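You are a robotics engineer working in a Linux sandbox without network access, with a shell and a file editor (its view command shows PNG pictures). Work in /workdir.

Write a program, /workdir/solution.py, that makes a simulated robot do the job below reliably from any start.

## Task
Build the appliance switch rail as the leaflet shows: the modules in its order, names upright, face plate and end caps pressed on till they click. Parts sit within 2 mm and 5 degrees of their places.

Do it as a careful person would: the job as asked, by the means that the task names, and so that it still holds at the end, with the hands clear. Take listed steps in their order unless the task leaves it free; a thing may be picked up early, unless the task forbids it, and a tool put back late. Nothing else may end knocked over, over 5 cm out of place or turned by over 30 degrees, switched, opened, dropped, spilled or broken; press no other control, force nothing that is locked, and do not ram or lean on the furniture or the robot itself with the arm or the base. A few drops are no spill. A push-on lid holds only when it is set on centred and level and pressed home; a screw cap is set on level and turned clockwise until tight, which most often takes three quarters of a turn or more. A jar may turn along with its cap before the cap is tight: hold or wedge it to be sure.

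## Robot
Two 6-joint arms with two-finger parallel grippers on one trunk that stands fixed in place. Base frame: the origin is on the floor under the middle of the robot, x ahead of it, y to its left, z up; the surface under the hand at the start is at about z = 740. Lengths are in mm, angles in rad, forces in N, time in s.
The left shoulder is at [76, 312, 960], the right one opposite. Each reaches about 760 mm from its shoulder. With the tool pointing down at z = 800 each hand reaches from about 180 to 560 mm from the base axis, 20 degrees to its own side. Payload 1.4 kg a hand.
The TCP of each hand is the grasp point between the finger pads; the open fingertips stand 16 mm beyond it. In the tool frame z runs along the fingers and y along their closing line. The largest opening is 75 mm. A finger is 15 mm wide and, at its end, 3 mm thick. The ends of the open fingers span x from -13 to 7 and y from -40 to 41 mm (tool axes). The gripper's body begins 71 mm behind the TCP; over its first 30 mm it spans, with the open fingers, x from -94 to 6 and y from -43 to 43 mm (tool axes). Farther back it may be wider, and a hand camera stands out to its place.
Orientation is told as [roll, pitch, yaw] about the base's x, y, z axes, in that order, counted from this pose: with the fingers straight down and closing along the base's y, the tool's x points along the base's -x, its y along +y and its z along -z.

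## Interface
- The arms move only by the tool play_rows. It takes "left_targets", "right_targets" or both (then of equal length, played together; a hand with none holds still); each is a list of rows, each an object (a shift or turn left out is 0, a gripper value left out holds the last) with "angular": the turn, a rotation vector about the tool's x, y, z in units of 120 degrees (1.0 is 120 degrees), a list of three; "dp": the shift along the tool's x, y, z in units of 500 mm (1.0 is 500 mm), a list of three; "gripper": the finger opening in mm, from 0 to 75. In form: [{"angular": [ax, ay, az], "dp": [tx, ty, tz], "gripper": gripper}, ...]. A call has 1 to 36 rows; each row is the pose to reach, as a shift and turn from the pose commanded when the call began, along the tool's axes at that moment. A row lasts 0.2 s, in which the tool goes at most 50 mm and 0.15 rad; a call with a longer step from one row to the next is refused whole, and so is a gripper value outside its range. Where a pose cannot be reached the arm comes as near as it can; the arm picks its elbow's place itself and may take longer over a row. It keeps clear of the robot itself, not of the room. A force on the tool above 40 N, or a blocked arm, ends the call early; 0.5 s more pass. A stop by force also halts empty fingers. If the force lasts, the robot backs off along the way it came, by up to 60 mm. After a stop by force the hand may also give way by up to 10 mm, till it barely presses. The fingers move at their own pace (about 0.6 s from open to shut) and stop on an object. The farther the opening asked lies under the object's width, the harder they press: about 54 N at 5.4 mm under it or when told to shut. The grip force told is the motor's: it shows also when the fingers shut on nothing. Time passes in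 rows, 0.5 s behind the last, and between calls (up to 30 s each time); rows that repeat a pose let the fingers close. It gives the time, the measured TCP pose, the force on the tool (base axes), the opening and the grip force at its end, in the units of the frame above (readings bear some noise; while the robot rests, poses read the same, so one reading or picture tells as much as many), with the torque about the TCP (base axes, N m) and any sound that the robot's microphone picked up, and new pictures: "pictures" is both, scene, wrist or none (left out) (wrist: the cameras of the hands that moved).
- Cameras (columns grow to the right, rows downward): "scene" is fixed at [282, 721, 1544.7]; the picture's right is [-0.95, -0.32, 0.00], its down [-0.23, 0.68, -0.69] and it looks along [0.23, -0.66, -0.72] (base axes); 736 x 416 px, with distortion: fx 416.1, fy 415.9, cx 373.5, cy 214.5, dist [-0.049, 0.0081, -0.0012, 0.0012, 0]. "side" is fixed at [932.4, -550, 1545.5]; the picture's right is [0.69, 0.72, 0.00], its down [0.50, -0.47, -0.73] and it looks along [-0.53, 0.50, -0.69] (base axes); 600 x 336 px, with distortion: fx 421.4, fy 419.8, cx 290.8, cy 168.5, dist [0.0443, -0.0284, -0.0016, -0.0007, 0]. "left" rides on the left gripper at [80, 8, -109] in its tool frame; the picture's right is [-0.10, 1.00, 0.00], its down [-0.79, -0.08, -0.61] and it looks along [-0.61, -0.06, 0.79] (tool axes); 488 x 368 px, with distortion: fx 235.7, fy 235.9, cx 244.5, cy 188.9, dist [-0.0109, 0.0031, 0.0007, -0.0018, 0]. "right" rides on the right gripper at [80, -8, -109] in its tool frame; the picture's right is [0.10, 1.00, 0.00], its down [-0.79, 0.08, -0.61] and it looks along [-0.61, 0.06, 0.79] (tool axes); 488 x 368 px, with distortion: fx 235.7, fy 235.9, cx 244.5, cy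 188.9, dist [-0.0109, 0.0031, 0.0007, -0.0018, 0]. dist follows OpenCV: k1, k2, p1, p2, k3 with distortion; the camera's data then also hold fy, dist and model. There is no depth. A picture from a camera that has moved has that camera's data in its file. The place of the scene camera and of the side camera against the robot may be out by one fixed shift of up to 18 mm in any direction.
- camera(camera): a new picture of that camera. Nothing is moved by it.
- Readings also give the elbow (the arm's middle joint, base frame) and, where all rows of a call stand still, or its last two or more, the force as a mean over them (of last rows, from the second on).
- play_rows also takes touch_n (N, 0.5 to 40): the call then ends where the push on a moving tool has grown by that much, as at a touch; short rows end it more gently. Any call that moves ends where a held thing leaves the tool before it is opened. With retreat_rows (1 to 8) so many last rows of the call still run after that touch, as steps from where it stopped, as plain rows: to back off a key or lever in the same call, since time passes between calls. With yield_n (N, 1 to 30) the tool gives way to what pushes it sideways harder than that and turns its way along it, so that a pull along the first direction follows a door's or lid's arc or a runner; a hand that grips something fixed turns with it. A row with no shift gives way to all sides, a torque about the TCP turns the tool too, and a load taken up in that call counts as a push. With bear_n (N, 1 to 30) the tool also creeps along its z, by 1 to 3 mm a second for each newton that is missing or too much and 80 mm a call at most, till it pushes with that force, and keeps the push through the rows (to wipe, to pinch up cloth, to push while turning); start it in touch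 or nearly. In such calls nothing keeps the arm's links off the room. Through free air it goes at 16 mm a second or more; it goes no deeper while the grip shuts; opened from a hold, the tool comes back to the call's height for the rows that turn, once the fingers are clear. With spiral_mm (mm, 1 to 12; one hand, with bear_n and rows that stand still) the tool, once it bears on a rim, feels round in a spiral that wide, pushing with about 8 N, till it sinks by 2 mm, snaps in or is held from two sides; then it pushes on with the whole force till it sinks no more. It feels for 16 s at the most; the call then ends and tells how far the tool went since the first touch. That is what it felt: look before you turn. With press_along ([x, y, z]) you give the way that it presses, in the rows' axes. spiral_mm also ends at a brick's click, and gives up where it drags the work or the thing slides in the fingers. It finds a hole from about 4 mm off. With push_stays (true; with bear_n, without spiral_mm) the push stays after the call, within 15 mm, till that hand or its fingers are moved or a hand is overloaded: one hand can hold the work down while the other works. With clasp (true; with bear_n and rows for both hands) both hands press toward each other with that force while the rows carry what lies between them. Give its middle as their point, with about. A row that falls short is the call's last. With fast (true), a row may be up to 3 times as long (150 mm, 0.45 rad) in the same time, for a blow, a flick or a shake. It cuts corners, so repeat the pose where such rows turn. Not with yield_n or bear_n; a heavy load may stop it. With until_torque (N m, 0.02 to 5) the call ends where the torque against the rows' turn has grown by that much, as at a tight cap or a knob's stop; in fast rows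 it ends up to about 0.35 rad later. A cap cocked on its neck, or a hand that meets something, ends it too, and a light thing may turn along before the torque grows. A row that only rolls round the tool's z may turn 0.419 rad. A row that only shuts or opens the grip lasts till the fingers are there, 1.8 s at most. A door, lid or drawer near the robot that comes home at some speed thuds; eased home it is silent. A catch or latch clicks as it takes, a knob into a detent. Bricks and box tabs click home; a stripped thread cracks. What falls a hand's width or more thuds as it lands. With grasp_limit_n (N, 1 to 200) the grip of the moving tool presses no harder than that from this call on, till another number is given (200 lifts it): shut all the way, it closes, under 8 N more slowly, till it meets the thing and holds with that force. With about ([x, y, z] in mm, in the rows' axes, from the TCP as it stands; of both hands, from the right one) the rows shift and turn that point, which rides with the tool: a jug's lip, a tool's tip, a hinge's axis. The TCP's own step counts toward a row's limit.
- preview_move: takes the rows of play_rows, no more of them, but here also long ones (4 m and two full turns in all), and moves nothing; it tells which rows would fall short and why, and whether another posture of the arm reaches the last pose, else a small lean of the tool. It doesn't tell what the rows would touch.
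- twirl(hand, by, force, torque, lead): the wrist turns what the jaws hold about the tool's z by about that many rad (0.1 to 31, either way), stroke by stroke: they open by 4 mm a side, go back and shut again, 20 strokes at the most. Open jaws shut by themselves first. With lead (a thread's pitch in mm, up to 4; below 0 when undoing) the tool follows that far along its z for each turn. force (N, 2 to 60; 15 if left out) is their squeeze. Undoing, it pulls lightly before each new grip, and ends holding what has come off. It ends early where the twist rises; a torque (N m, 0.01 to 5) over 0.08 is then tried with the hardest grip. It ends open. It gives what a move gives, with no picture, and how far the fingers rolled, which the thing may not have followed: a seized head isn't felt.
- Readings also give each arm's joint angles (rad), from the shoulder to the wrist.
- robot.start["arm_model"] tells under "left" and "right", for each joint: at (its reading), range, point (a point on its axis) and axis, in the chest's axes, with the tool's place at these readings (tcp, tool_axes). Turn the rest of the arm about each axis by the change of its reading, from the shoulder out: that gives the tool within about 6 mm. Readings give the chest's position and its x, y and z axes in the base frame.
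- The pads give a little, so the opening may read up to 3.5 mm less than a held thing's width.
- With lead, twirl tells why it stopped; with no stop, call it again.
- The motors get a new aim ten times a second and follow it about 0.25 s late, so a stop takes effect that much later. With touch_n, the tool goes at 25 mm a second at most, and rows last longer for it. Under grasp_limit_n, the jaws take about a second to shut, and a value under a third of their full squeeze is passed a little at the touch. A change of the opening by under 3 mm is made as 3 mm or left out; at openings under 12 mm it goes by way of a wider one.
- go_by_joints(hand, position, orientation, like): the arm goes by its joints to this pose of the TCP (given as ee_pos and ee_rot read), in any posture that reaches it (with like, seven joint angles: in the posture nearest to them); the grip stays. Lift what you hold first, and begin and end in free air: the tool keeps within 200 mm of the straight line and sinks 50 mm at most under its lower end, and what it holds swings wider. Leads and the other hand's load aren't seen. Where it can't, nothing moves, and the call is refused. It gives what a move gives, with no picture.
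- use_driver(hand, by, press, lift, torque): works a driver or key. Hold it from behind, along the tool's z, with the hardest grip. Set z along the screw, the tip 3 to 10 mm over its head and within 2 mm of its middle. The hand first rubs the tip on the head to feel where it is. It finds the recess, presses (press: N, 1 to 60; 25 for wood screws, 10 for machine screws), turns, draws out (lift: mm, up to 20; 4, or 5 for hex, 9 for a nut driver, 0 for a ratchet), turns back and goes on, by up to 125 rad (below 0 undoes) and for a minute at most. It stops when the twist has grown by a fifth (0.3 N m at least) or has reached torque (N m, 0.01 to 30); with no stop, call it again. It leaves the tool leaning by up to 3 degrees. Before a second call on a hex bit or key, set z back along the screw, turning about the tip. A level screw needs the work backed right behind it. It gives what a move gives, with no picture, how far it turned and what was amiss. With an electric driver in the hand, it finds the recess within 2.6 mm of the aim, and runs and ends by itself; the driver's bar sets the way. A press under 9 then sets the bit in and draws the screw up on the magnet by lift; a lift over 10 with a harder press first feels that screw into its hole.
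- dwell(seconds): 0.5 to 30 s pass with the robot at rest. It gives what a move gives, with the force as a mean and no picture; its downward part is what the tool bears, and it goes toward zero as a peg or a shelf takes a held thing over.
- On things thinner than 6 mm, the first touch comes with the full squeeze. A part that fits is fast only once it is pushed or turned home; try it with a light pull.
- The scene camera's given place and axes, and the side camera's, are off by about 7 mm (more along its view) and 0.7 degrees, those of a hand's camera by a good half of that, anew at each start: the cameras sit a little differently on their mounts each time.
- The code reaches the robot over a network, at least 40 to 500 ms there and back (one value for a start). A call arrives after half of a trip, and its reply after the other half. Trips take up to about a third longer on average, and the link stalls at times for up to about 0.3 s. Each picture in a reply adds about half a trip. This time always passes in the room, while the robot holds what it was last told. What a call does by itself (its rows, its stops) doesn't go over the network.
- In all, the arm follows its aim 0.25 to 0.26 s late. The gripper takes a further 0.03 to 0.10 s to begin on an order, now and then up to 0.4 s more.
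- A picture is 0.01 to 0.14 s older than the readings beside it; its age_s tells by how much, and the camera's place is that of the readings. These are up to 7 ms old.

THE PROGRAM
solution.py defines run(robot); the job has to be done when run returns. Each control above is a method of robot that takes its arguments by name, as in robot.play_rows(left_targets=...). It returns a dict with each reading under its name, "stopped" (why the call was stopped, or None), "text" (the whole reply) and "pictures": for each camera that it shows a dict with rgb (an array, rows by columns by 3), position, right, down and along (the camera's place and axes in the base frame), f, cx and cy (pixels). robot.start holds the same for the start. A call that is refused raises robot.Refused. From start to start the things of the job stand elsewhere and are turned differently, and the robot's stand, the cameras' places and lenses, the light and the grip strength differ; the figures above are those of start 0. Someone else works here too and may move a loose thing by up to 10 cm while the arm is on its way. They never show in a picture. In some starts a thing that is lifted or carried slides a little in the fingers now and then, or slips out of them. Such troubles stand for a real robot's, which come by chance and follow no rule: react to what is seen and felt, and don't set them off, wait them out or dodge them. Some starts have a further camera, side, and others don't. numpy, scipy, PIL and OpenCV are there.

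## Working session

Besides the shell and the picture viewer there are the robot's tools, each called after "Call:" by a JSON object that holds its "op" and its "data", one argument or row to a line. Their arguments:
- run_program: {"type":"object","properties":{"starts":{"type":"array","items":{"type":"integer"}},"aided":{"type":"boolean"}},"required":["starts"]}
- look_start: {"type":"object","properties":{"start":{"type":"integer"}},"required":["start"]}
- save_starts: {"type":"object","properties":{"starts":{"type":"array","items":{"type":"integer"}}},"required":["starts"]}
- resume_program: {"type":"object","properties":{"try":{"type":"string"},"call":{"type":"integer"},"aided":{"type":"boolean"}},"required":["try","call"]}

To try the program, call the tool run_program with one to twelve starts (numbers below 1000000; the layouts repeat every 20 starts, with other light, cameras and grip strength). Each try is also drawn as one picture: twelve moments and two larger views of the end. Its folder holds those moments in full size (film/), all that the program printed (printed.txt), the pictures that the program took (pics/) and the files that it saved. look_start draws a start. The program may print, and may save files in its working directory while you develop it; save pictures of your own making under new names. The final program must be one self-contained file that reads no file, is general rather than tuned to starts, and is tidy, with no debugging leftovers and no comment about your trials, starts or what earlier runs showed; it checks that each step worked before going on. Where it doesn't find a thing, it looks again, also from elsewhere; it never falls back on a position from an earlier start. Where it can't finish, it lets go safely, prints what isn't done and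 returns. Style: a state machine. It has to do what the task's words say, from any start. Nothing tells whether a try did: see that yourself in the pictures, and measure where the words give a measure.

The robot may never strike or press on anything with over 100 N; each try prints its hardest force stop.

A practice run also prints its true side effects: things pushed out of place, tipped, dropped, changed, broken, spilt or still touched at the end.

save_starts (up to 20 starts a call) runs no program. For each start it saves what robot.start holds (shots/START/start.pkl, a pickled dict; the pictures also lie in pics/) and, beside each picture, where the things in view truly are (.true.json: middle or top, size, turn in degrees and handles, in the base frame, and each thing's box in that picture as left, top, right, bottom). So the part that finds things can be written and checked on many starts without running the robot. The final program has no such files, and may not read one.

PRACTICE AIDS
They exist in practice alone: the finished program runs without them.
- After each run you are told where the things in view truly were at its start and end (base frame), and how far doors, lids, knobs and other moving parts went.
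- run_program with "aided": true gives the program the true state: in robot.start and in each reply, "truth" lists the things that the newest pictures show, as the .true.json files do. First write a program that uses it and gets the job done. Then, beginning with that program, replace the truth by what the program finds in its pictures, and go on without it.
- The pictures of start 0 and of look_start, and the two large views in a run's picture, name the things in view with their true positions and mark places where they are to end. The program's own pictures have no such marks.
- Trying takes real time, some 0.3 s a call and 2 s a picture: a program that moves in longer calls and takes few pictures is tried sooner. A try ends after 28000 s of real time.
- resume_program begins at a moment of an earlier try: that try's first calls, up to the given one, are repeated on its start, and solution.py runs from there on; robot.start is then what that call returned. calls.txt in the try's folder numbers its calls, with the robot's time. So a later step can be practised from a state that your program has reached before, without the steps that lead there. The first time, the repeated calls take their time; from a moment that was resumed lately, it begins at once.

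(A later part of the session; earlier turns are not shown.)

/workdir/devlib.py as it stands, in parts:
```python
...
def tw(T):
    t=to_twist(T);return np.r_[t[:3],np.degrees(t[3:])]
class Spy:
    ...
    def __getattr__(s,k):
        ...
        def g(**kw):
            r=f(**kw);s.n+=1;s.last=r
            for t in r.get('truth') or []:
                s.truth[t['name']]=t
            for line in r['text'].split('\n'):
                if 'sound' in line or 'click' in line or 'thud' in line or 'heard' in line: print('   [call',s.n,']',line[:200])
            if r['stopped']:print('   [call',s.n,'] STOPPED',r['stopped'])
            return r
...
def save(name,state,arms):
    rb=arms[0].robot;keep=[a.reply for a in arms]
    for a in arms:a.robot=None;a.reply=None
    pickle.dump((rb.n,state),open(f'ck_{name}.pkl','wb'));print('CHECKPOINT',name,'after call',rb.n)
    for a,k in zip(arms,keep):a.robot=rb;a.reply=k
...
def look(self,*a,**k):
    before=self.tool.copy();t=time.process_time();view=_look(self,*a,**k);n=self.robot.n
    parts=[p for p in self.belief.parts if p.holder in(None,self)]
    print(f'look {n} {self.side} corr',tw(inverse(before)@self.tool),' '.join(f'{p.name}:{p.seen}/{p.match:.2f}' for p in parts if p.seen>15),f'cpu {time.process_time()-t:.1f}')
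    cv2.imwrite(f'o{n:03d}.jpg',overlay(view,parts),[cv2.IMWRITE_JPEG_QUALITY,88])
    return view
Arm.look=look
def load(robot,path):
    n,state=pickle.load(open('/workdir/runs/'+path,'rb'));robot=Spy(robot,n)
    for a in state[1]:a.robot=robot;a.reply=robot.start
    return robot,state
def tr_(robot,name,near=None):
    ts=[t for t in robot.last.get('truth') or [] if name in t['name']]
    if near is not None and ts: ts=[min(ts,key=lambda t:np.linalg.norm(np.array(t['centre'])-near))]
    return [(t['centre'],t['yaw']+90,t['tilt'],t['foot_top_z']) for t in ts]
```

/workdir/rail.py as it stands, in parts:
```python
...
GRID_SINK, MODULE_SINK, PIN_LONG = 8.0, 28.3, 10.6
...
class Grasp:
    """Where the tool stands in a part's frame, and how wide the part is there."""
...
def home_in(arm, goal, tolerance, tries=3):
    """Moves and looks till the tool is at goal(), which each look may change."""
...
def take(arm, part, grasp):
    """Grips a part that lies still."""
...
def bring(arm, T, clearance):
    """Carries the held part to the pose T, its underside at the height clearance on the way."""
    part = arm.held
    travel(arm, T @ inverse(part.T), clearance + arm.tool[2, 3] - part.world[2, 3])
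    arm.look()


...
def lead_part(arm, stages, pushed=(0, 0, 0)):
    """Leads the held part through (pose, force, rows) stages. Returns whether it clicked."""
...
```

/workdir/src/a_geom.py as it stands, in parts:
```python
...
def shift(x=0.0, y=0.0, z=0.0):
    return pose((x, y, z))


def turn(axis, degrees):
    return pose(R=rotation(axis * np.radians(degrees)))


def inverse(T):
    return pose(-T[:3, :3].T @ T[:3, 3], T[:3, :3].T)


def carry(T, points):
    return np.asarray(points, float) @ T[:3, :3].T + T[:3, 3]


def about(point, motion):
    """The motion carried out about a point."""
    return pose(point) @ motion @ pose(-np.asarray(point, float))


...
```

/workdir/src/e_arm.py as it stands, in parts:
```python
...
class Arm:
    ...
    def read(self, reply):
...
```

View /workdir/v/m.jpg

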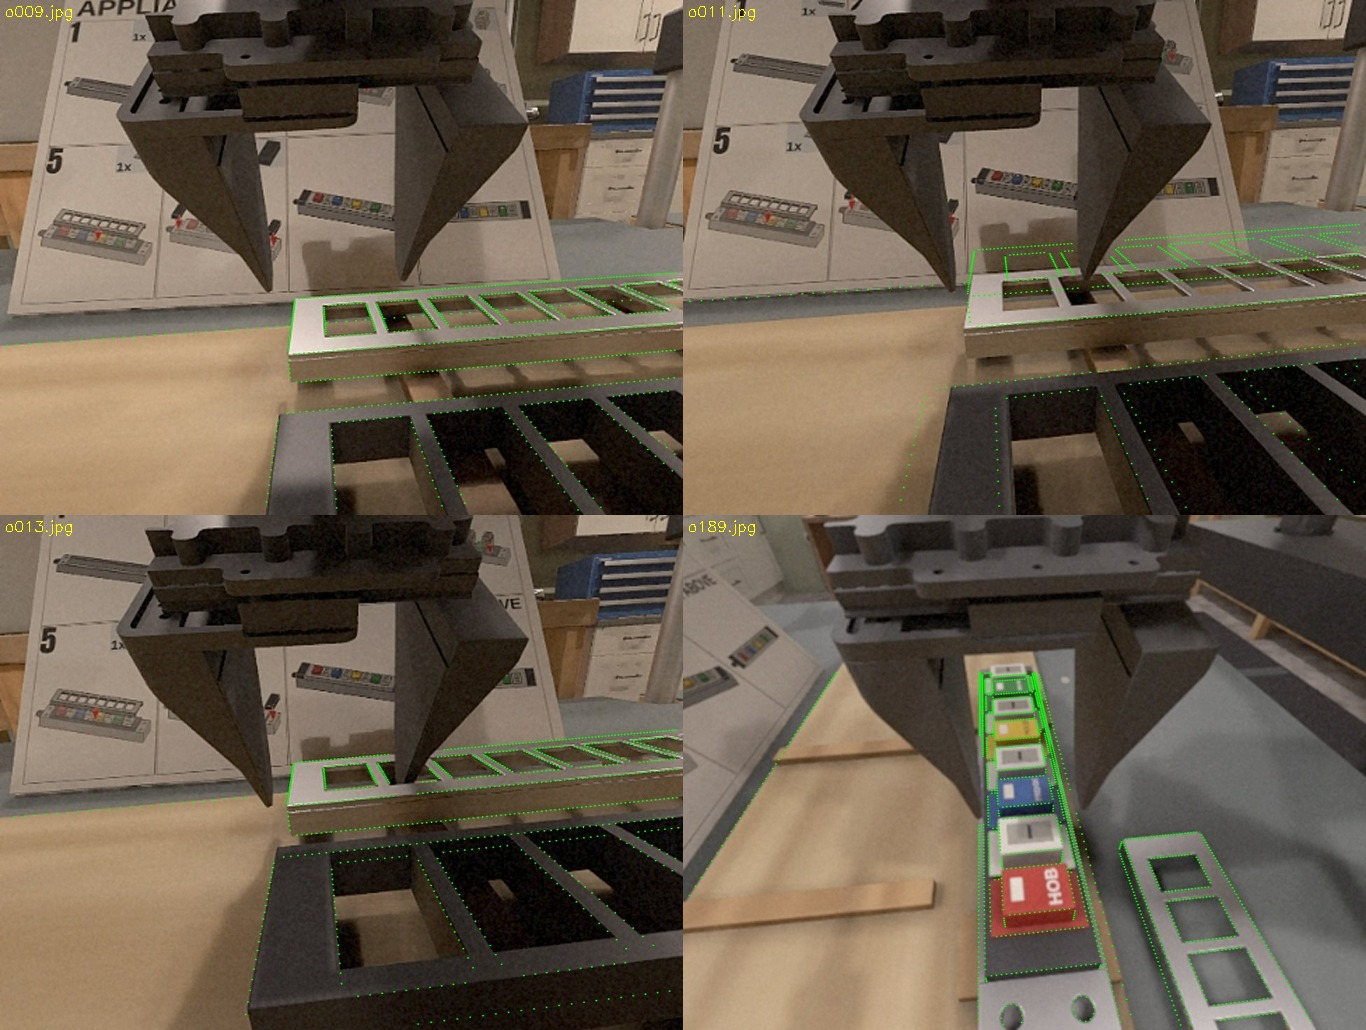

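View /workdir/runs/010_start1/film.png

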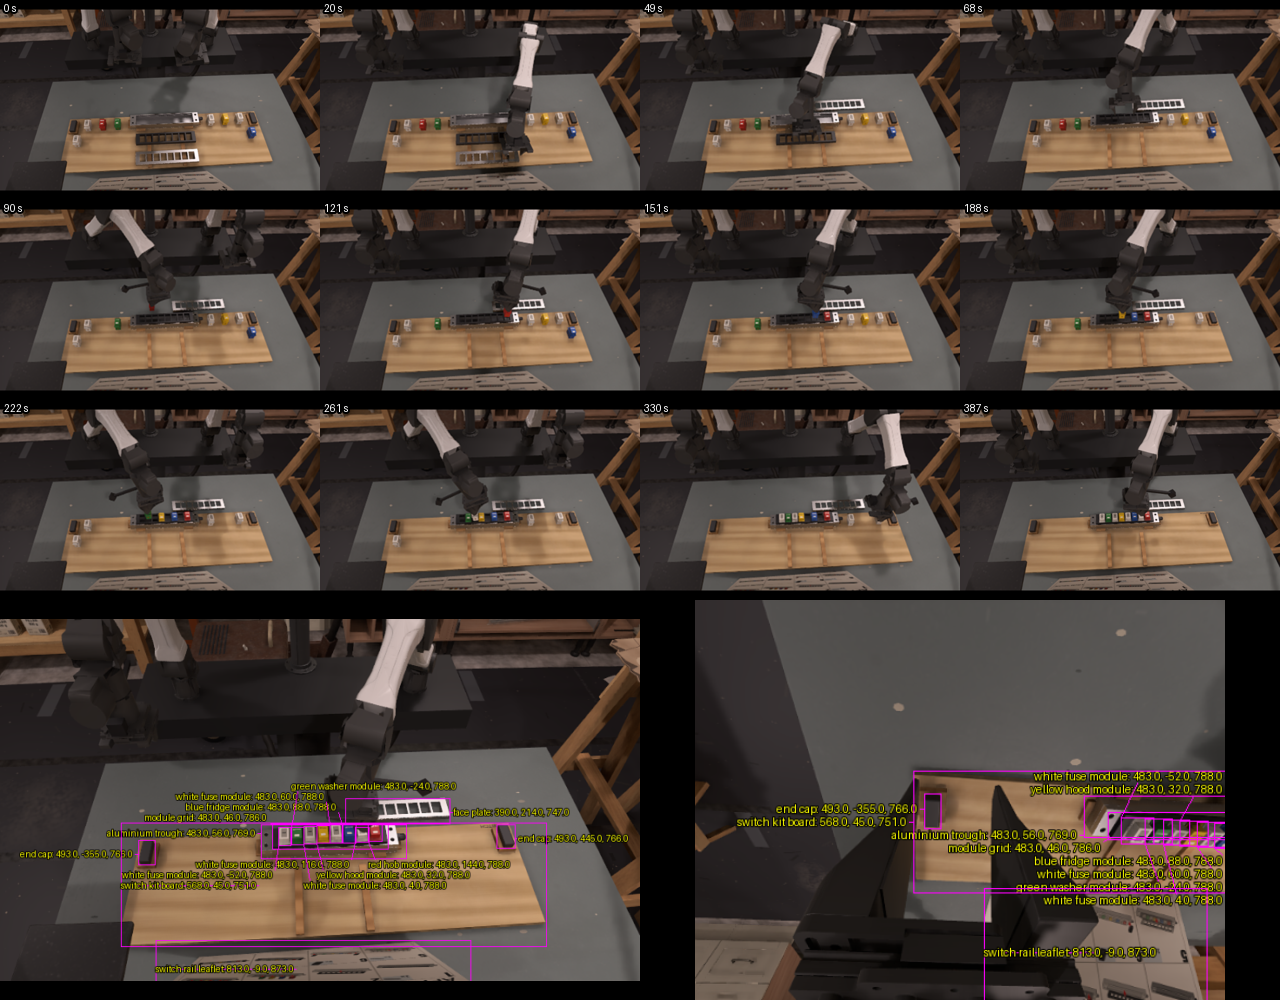

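```bash
cd /workdir; ls runs/010_start13/pics | tr '\n' ' '; for n in 007 009 011 013; do cat runs/010_start13/pics/${n}_left.json | tr -d ' \n' | cut -c1-420; echo; done; cat runs/010_start13/calls.txt | tr '\n' ';'; python3 - <<'E'
import pickle,numpy as np
d=pickle.load(open('/workdir/shots/13/start.pkl','rb'));print(d['arm_model']['left']['range'])
E
```

```text
000_left.json 000_left.png 000_right.json 000_right.png 000_scene.json 000_scene.png 000_side.json 000_side.png 002_right.json 002_right.png 006_left.json 006_left.png 009_left.json 009_left.png 011_left.json 011_left.png 013_left.json 013_left.png 016_left.json 016_left.png 
{"position":[514.8,155.7,858.2],"right":[0.1126,0.9849,0.1309],"down":[0.315,-0.1604,0.9355],"along":[0.9424,-0.0642,-0.3284],"f":235.7,"cx":244.5,"cy":188.9,"fy":235.9,"dist":[-0.0109,0.0031,0.0007,-0.0018,0],"model":"radial","age_s":0.047}

{"position":[524.3,155.8,851.0],"right":[0.1061,0.9875,0.1166],"down":[0.3109,-0.1443,0.9394],"along":[0.9445,-0.0634,-0.3223],"f":235.7,"cx":244.5,"cy":188.9,"fy":235.9,"dist":[-0.0109,0.0031,0.0007,-0.0018,0],"model":"radial","age_s":0.025}

{"position":[525.7,153.0,829.5],"right":[0.1214,0.9836,0.1336],"down":[0.3568,-0.1688,0.9188],"along":[0.9263,-0.0639,-0.3713],"f":235.7,"cx":244.5,"cy":188.9,"fy":235.9,"dist":[-0.0109,0.0031,0.0007,-0.0018,0],"model":"radial","age_s":0.047}

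1 3.1 s play_rows;2 3.3 s camera;3 6.2 s play_rows;4 9.7 s play_rows;5 9.9 s camera;6 13.5 s play_rows;7 13.7 s camera;8 15.6 s play_rows;9 15.8 s camera;10 17.7 s play_rows;11 17.9 s camera;12 19.7 s play_rows;13 19.9 s camera;[[-2.58309, 3.01942], [-1.53589, 2.05949], [0.0, 0.0], [0.03491, 3.05433], [-1.53589, 1.53589], [0.03491, 3.10669], [-2.05949, 2.05949]]cat: runs/010_start13/pics/007_left.json: No such file or directory
```

```bash
cd /workdir; python3 - <<'E'
s=open('devlib.py').read()
s=s.replace("r=f(**kw);s.n+=1;s.last=r","r=f(**kw);s.n+=1;s.last=r\n            with open('replies.pkl','ab') as fh: pickle.dump((s.n,k,kw,{a:b for a,b in r.items() if a!='pictures'}),fh)")
s=s.replace("def load(robot,path):","def replies(run):\n    out=[];fh=open(f'/workdir/runs/{run}/replies.pkl','rb')\n    while True:\n        try:out.append(pickle.load(fh))\n        except EOFError:return out\ndef load(robot,path):")
open('devlib.py','w').write(s)
E
cat > solution.py <<'E'
import sys;sys.path.insert(0,'/workdir')
from devlib import *
def run(robot):
    robot,(B,A,P)=load(robot,'010_start1/ck_fuse1.pkl');L,R=A
    g,tr,pl=P['grid'],P['trough'],P['plate']
    G=Grasp((0,0,3.5),-90,12,54,70);take(L,pl,G);print('plate',L.opening,tw(G.T@pl.T))
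    seat=lambda:g.T@shift(z=GRID_SINK)
    c=np.array([-15.7,0,11.5])
    def at(x,y,z,roll): return seat()@shift(x,y,12.2+z)@about(c,turn(Y,-roll))
    def show(k): print('==',k,tw(inverse(seat())@pl.world),'edge',carry(inverse(seat())@pl.world,c)-c,'F',L.force,tr_(robot,'plate'))
    bring(L,at(-2.5,0,22,8),822);show('over')
    save('p',(B,A,P),A)
    home_in(L,lambda:at(-2.5,0,4,8)@inverse(pl.T),1.2);show('hover')
    f0=np.zeros(3)
    def go(k,st):
        nonlocal f0
        print('click',lead_part(L,st,f0));f0=st[-1][1];L.look(touching=True);show(k)
    go('down',[(at(-2.5,0,-2,8),-Z,4),(at(-2.5,0,-2,8),-Z,1)])
    T=at(-2.5,0,-3,8)
    go('wiggle',[(T,-2*Z+2.5*Y,3),(T,-2*Z-2.5*Y,6),(T,-2*Z+2.5*Y,6),(T,-2*Z,3)])
    go('x',[(at(0,0,-4,8),-2*Z+3*X,5),(at(0,0,-4,8),-2*Z+3*X,1)])
    go('level',[(at(0,0,-6,0),-3*Z+2*X,5),(at(0,0,-12,0),-3*Z,4)])
    for f in(8,14,20):go(f,[(at(0,0,-12.2,0),-f*Z,5),(at(0,0,-12.2,0),-f*Z,2)])
    save('q',(B,A,P),A)
    r=robot.play_rows(left_targets=[{'dp':[0,0,0]}]*10,bear_n=28,press_along=list(L.reading[:3,:3].T@-Z));print(r['text']);print(tr_(robot,'plate'))
    r=robot.dwell(seconds=1);print(r['text'][:200])
E
```

```text
(no output)
```

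Call:
{"op": "resume_program", "data": {
  "try": "runs/010_start1",
  "call": 189,
  "aided": true
}}

```text
start 1: the program ran to its end; ended at 440 s after 29 calls; force stops 0; side effects: rail cover is still touched; picture: runs/011_start1/film.png
truly, at the start (base frame, mm): module grid middle [571.0, 45.0, 768.0], turned -90.0 degrees; red hob module middle [493.0, -225.0, 774.0], turned -90.0 degrees; white fuse module middle [493.0, 250.0, 774.0], turned -90.0 degrees; blue fridge module middle [568.0, 415.0, 774.0], turned -90.0 degrees; white fuse module middle [493.0, 380.0, 774.0], turned -90.0 degrees; yellow hood module middle [493.0, 315.0, 774.0], turned -90.0 degrees; white fuse module middle [568.0, -325.0, 774.0], turned -90.0 degrees; green washer module middle [493.0, -160.0, 774.0], turned -90.0 degrees; white fuse module middle [493.0, -290.0, 774.0], turned -90.0 degrees; face plate middle [656.0, 45.0, 767.0], turned -90.0 degrees; end cap middle [493.0, 445.0, 766.0], turned -90.0 degrees; end cap middle [493.0, -355.0, 766.0], turned -90.0 degrees; aluminium trough middle [484.0, 56.0, 769.0], turned -90.0 degrees; switch kit board middle [568.0, 45.0, 751.0], turned -90.0 degrees
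truly, at the end (base frame, mm): module grid middle [484.0, 46.0, 786.0], turned -90.0 degrees; red hob module middle [484.0, 144.0, 788.0], turned -90.0 degrees; white fuse module middle [484.0, 116.0, 788.0], turned -90.0 degrees; blue fridge module middle [484.0, 88.0, 788.0], turned -90.0 degrees; white fuse module middle [484.0, 60.0, 788.0], turned -90.0 degrees; yellow hood module middle [484.0, 32.0, 788.0], turned -90.0 degrees; white fuse module middle [484.0, -52.0, 788.0], turned -90.0 degrees; green washer module middle [484.0, -24.0, 788.0], turned -90.0 degrees; white fuse module middle [484.0, 4.0, 788.0], turned -90.0 degrees; face plate middle [484.0, 46.0, 793.0], turned -90.0 degrees; end cap middle [493.0, 445.0, 766.0], turned -90.0 degrees; end cap middle [493.0, -355.0, 766.0], turned -90.0 degrees; aluminium trough middle [484.0, 56.0, 769.0], turned -90.0 degrees; switch kit board middle [568.0, 45.0, 751.0], turned -90.0 degrees; switch rail leaflet middle [813.0, -9.0, 873.0], turned -89.0 degrees
truly, parts that move: laser bracket slides from 0 (shut) to 160 (open) mm: -0 at the start, -0 to -0 on the way, -0 at the end; laser pole crank turns from 0 (shut) to 2880 (open) degrees: -0 at the start, -0 to -0 on the way, -0 at the end
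8, [790.0, 813.0])]
click False
look 210 left corr [ 0.7 -1.9  1.8  0.   0.1 -0.1] board:33/0.91 plate:154/0.96 fuse1:45/0.96 blue:52/0.98 fuse2:50/0.78 yellow:48/0.94 fuse3:20/0.95 green:46/0.87 fuse4:47/0.89 cpu 0.2
== level [-0.6 -0.7  0.1 -0.6 -0.1  0.1] edge [-0.6 -0.6  0.1] F [ 1.6 -1.4  5.1] [([484.0, 46.0, 794.0], 0.0, 0, [787.0, 801.0])]
click False
look 212 left corr [ 1.1 -0.5 -0.  -0.   0.1 -0.1] board:33/0.91 plate:149/0.97 fuse1:44/0.93 blue:52/0.98 fuse2:50/0.76 yellow:48/1.00 fuse3:20/0.95 green:46/0.83 fuse4:47/0.89 cpu 0.2
== 8 [-1.  -1.1 -0.1 -0.6  0.3  0.1] edge [-0.9 -1.  -0. ] F [ 1.  -1.1  8. ] [([484.0, 46.0, 794.0], 0.0, 0, [787.0, 801.0])]
click False
look 214 left corr [ 0.5  0.6  0.  -0.1  0.  -0. ] board:32/0.88 plate:148/0.97 fuse1:42/0.95 blue:52/0.98 fuse2:50/0.86 yellow:48/1.00 fuse3:19/0.89 green:46/0.83 fuse4:47/0.89 cpu 0.2
== 14 [-0.9 -1.3 -0.2 -0.5  0.6  0.1] edge [-0.8 -1.2 -0.1] F [-0.7  2.7 12.2] [([484.0, 46.0, 794.0], 0.0, 0, [787.0, 801.0])]
click False
look 216 left corr [ 1.1  0.2  0.   0.1  0.2 -0.1] board:32/0.91 plate:147/0.98 fuse1:44/0.95 blue:53/0.92 fuse2:50/0.88 yellow:48/1.00 fuse3:19/0.89 green:46/0.85 fuse4:46/0.89 cpu 0.2
== 20 [-1.1 -1.3 -0.6 -0.7  0.2  0.1] edge [-1.1 -1.2 -0.5] F [ 2.  -0.1 17.6] [([484.0, 46.0, 794.0], 0.0, 0, [787.0, 801.0])]
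CHECKPOINT q after call 216
   [call 217 ] heard: snap
time_s: 438.1
left_ee_pos: [479.2, 25.4, 802.6]
left_ee_rot: [0.099, -0.265, -1.636]
left_ft_force: [2.9, -2.0, 24.7]
left_mean force: [3.29, -2.06, 22.86]
left_ft_torque: [0.21, 0.9, -0.02]
left_grip_width: 53.5
left_gripper_force: 58.7
left_joint angles: [0.595, 0.915, 0.0, 1.197, 0.808, 1.395, -1.007]
left_elbow: [250.0, 170.9, 1121.0]
right_ee_pos: [327.3, -330.9, 963.1]
right_ee_rot: [0.026, 0.035, -0.011]
right_ft_force: [0.1, 0.7, -0.4]
right_mean force: [0.33, -0.02, 0.04]
right_ft_torque: [-0.01, -0.01, 0.01]
right_grip_width: 42.0
right_gripper_force: 0.1
right_joint angles: [-0.112, 0.192, 0.0, 1.689, 1.299, 1.548, -0.101]
right_elbow: [130.1, -308.0, 1218.9]
left joints allow a turn about the tool's z of: [1.047, -3.142]
chest position: [-0.1, -0.1, 960.0]
chest axes: [[1.0, 0.0, 0.0003], [0.0, 1.0, 0.0001], [-0.0003, -0.0001, 1.0]]
heard: snap
[([484.0, 46.0, 793.0], 0.0, 1, [786.0, 800.0])]
time_s: 440.1
left_ee_pos: [479.1, 25.4, 802.6]
left_ee_rot: [0.098, -0.265, -1.635]
left_ft_force: [3.4, -1.2, 24.9]
left_mean force: [3.35, -1.29, 24.81]
left_ft_torque: [0.06, 0.88, -0.03]
left_gri
```

```bash
cd /workdir; ls; wc -l src/*.py devlib.py solution.py; cat src/a_geom.py src/b_kit.py
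```

```text
__pycache__
a1.py
build.sh
dev.py
devlib.py
f1.py
f2.py
g1.py
g2.py
g3.py
g4.py
g5.py
id1.py
id2.py
kin.py
mont.py
pics
r1.py
rail.py
rot.py
runs
shots
solution.py
src
start0
summ.py
t1.py
tmp
trk.py
v
   92 src/a_geom.py
  139 src/b_kit.py
  186 src/c_view.py
  138 src/d_belief.py
  207 src/e_arm.py
  136 src/f_hand.py
   64 devlib.py
   26 solution.py
  988 total
"""Builds the appliance switch rail with two soft arms and their hand cameras.

The arm readings are some degrees off, so every picture is fitted to edge models of the kit.
One Kalman filter holds the poses of the parts and the reading errors of both arms.
Parts go in corner first, which lets the soft joints take up the last millimetres.
Lengths are in mm, forces in N; angles are in rad unless a name or a table says degrees.
"""
import cv2
import numpy as np

# --------------------------------------------------------------------------- poses

X, Y, Z = np.eye(3)


def rotation(rotvec):
    return cv2.Rodrigues(np.asarray(rotvec, float))[0]


def rotvec_of(R):
    v = np.array([R[2, 1] - R[1, 2], R[0, 2] - R[2, 0], R[1, 0] - R[0, 1]]) / 2
    sine, cosine = np.linalg.norm(v), (np.trace(R) - 1) / 2
    if cosine < -0.9:
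        return cv2.Rodrigues(R)[0].ravel()
    return v * np.arctan2(sine, cosine) / sine if sine > 1e-12 else v


def pose(place=(0, 0, 0), R=None):
    T = np.eye(4)
    T[:3, 3] = place
    if R is not None:
        T[:3, :3] = R
    return T


def shift(x=0.0, y=0.0, z=0.0):
    return pose((x, y, z))


def turn(axis, degrees):
    return pose(R=rotation(axis * np.radians(degrees)))


def inverse(T):
    return pose(-T[:3, :3].T @ T[:3, 3], T[:3, :3].T)


def carry(T, points):
    return np.asarray(points, float) @ T[:3, :3].T + T[:3, 3]


def about(point, motion):
    """The motion carried out about a point."""
    return pose(point) @ motion @ pose(-np.asarray(point, float))


def from_twist(twist):
    return pose(twist[:3], rotation(twist[3:]))


def to_twist(T):
    return np.r_[T[:3, 3], rotvec_of(T[:3, :3])]


def blend(A, B, share):
    return A @ from_twist(to_twist(inverse(A) @ B) * share)


def heading(T):
    return np.degrees(np.arctan2(T[1, 0], T[0, 0]))


def gap(A, B):
    """Distance in mm and angle in degrees between two poses."""
    twist = to_twist(inverse(A) @ B)
    return np.linalg.norm(twist[:3]), np.degrees(np.linalg.norm(twist[3:]))


def adjoint(T):
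    """Maps a small twist in the frame T to the same motion in T's parent frame."""
    R = T[:3, :3]
    return np.block([[R, np.cross(T[:3, 3], R.T).T], [np.zeros((3, 3)), R]])


DOWN = pose(R=np.diag([-1.0, 1.0, -1.0]))


def pointing(yaw, tilt):
    """Fingers down, leaning by tilt degrees toward the direction yaw; the camera is behind."""
    return turn(Z, yaw) @ turn(Y, -tilt) @ DOWN


# --------------------------------------------------------------------------- the kit
# Part frames: x across the rail, y along it toward the gland, z up from the part's underside.

TABLE_Z, BOARD_THICK = 740.0, 12.0
BOARD_HALF = (125.0, 430.0)
PITCH = 28.0
SLOT_Y = (3.5 - np.arange(8)) * PITCH
TROUGH_HIGH, GRID_HIGH, PLATE_HIGH, MODULE_HIGH, CAP_HIGH = 34.0, 15.8, 13.5, 43.7, 24.3
GRID_SINK, MODULE_SINK, PIN_LONG = 8.0, 28.3, 10.6
CAP_Y = 138.2


class Shape:
    """Edge points with their directions and face normals, and boxes that block the view."""

    def __init__(self, spacing=2.0):
        self.spacing = spacing
        self.points, self.along, self.normals, self.boxes = [], [], [], []

    def edge(self, a, b, normal_a, normal_b):
        a, b = np.array(a, float), np.array(b, float)
        length = np.linalg.norm(b - a)
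        count = max(1, int((length - 2) / self.spacing))
        margin = min(1.5 / length, 1 / 3)
        for share in margin + (1 - 2 * margin) * (np.arange(count) + 0.5) / count:
            self.points.append(a + (b - a) * share)
            self.along.append((b - a) / length)
            self.normals.append([normal_a, normal_b])

    def rim(self, hx, hy, z, y=0.0, up=1, out=1, ends=True):
        for s in (1, -1):
            self.edge((s * hx, y - hy, z), (s * hx, y + hy, z), up * Z, out * s * X)
            if ends:
                self.edge((-hx, y + s * hy, z), (hx, y + s * hy, z), up * Z, out * s * Y)

    def posts(self, hx, hy, low, high):
        for s in (1, -1):
            for t in (1, -1):
                self.edge((s * hx, t * hy, low), (s * hx, t * hy, high), s * X, t * Y)

    def ring(self, centre, radius):
        for angle in np.arange(12) * np.pi / 6:
            self.points.append(centre + radius * np.array([np.cos(angle), np.sin(angle), 0]))
            self.along.append([-np.sin(angle), np.cos(angle), 0])
            self.normals.append([Z, Z])

    def box(self, xs, ys, zs):
        self.boxes.append([[min(xs), min(ys), min(zs)], [max(xs), max(ys), max(zs)]])

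    def ladder(self, hx, hy, low, high, window_x, window_y):
        for s in (1, -1):
            self.box((s * window_x, s * hx), (-hy, hy), (low, high))
        for ys in zip(np.r_[hy, SLOT_Y - window_y], np.r_[SLOT_Y + window_y, -hy]):
            self.box((-window_x, window_x), ys, (low, high))
        self.rim(hx, hy, high)
        self.posts(hx, hy, 0, high)
        for y in SLOT_Y:
            self.rim(window_x, window_y, high, y, out=-1)

    def finish(self):
        for name in ("points", "along", "normals", "boxes"):
            setattr(self, name, np.array(getattr(self, name), float))
        self.centre = (self.boxes[:, 0].min(0) + self.boxes[:, 1].max(0)) / 2
        self.radius = np.linalg.norm(self.boxes[:, 1].max(0) - self.centre)
        return self


def make_shapes():
    board = Shape(6.0)
    board.rim(*BOARD_HALF, 0)
    board.box((-BOARD_HALF[0], BOARD_HALF[0]), (-BOARD_HALF[1], BOARD_HALF[1]), (-BOARD_THICK, -0.6))

    trough = Shape()
    for s in (1, -1):
        trough.box((s * 24, s * 26.9), (-150.2, 150.2), (0, TROUGH_HIGH))
        trough.box((-26.9, 26.9), (s * 125.6, s * 150.2), (0, TROUGH_HIGH))
        for t in (1, -1):
            trough.ring(np.array([t * 14, s * CAP_Y, TROUGH_HIGH]), 4.1)
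    trough.box((-26.9, 26.9), (-150.2, 150.2), (0, 2))
    trough.box((-7, 7), (150, 171), (10, 24))
    trough.rim(26.9, 150.2, TROUGH_HIGH)
    trough.rim(24, 125.6, TROUGH_HIGH, out=-1)
    trough.posts(26.9, 150.2, 8, TROUGH_HIGH)

    grid = Shape()
    grid.ladder(23.5, 125, 0, GRID_HIGH, 18.2, 11.45)
    grid.rim(23.5, 125, 0, up=-1)

    plate = Shape()
    plate.ladder(27, 125, PLATE_HIGH - 2, PLATE_HIGH, 15.7, 11.15)
    plate.rim(27, 125, 0, up=-1, ends=False)
    for s in (1, -1):
        plate.box((s * 25, s * 27), (-125, 125), (0, PLATE_HIGH))

    module = Shape()
    flange = MODULE_SINK + 1.5
    module.box((-17.5, 17.5), (-10.6, 10.6), (0, MODULE_SINK))
    module.box((-21, 21), (-12.9, 12.9), (MODULE_SINK, flange))
    module.box((-14.6, 14.6), (-10.2, 10.2), (flange, MODULE_HIGH))
    module.rim(17.5, 10.6, 0, up=-1)
    module.posts(17.5, 10.6, 0, MODULE_SINK)
    module.rim(21, 12.9, flange)
    module.rim(14.6, 10.2, MODULE_HIGH)
    module.posts(14.6, 10.2, flange, MODULE_HIGH)

    cap = Shape()
    cap.box((-26.3, 26.3), (-11.3, 11.3), (PIN_LONG, CAP_HIGH))
    cap.rim(26.3, 11.3, CAP_HIGH)
    cap.rim(26.3, 11.3, PIN_LONG, up=-1)
    cap.posts(26.3, 11.3, PIN_LONG, CAP_HIGH)

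    shapes = dict(board=board, trough=trough, grid=grid, plate=plate, module=module, cap=cap)
    return {kind: shape.finish() for kind, shape in shapes.items()}


SHAPES = make_shapes()


class Part:
    """A thing of the kit. Its pose T is in the room, or in the tool frame of its holder."""

    def __init__(self, name, kind, T):
        self.name, self.kind, self.T = name, kind, T
        self.holder = None
        self.match = 0.0
        self.seen = 0

    @property
    def shape(self):
        return SHAPES[self.kind]

    @property
    def world(self):
        return self.holder.tool @ self.T if self.holder else self.T

    def correct(self, step):
        self.T = self.T @ from_twist(step)
```

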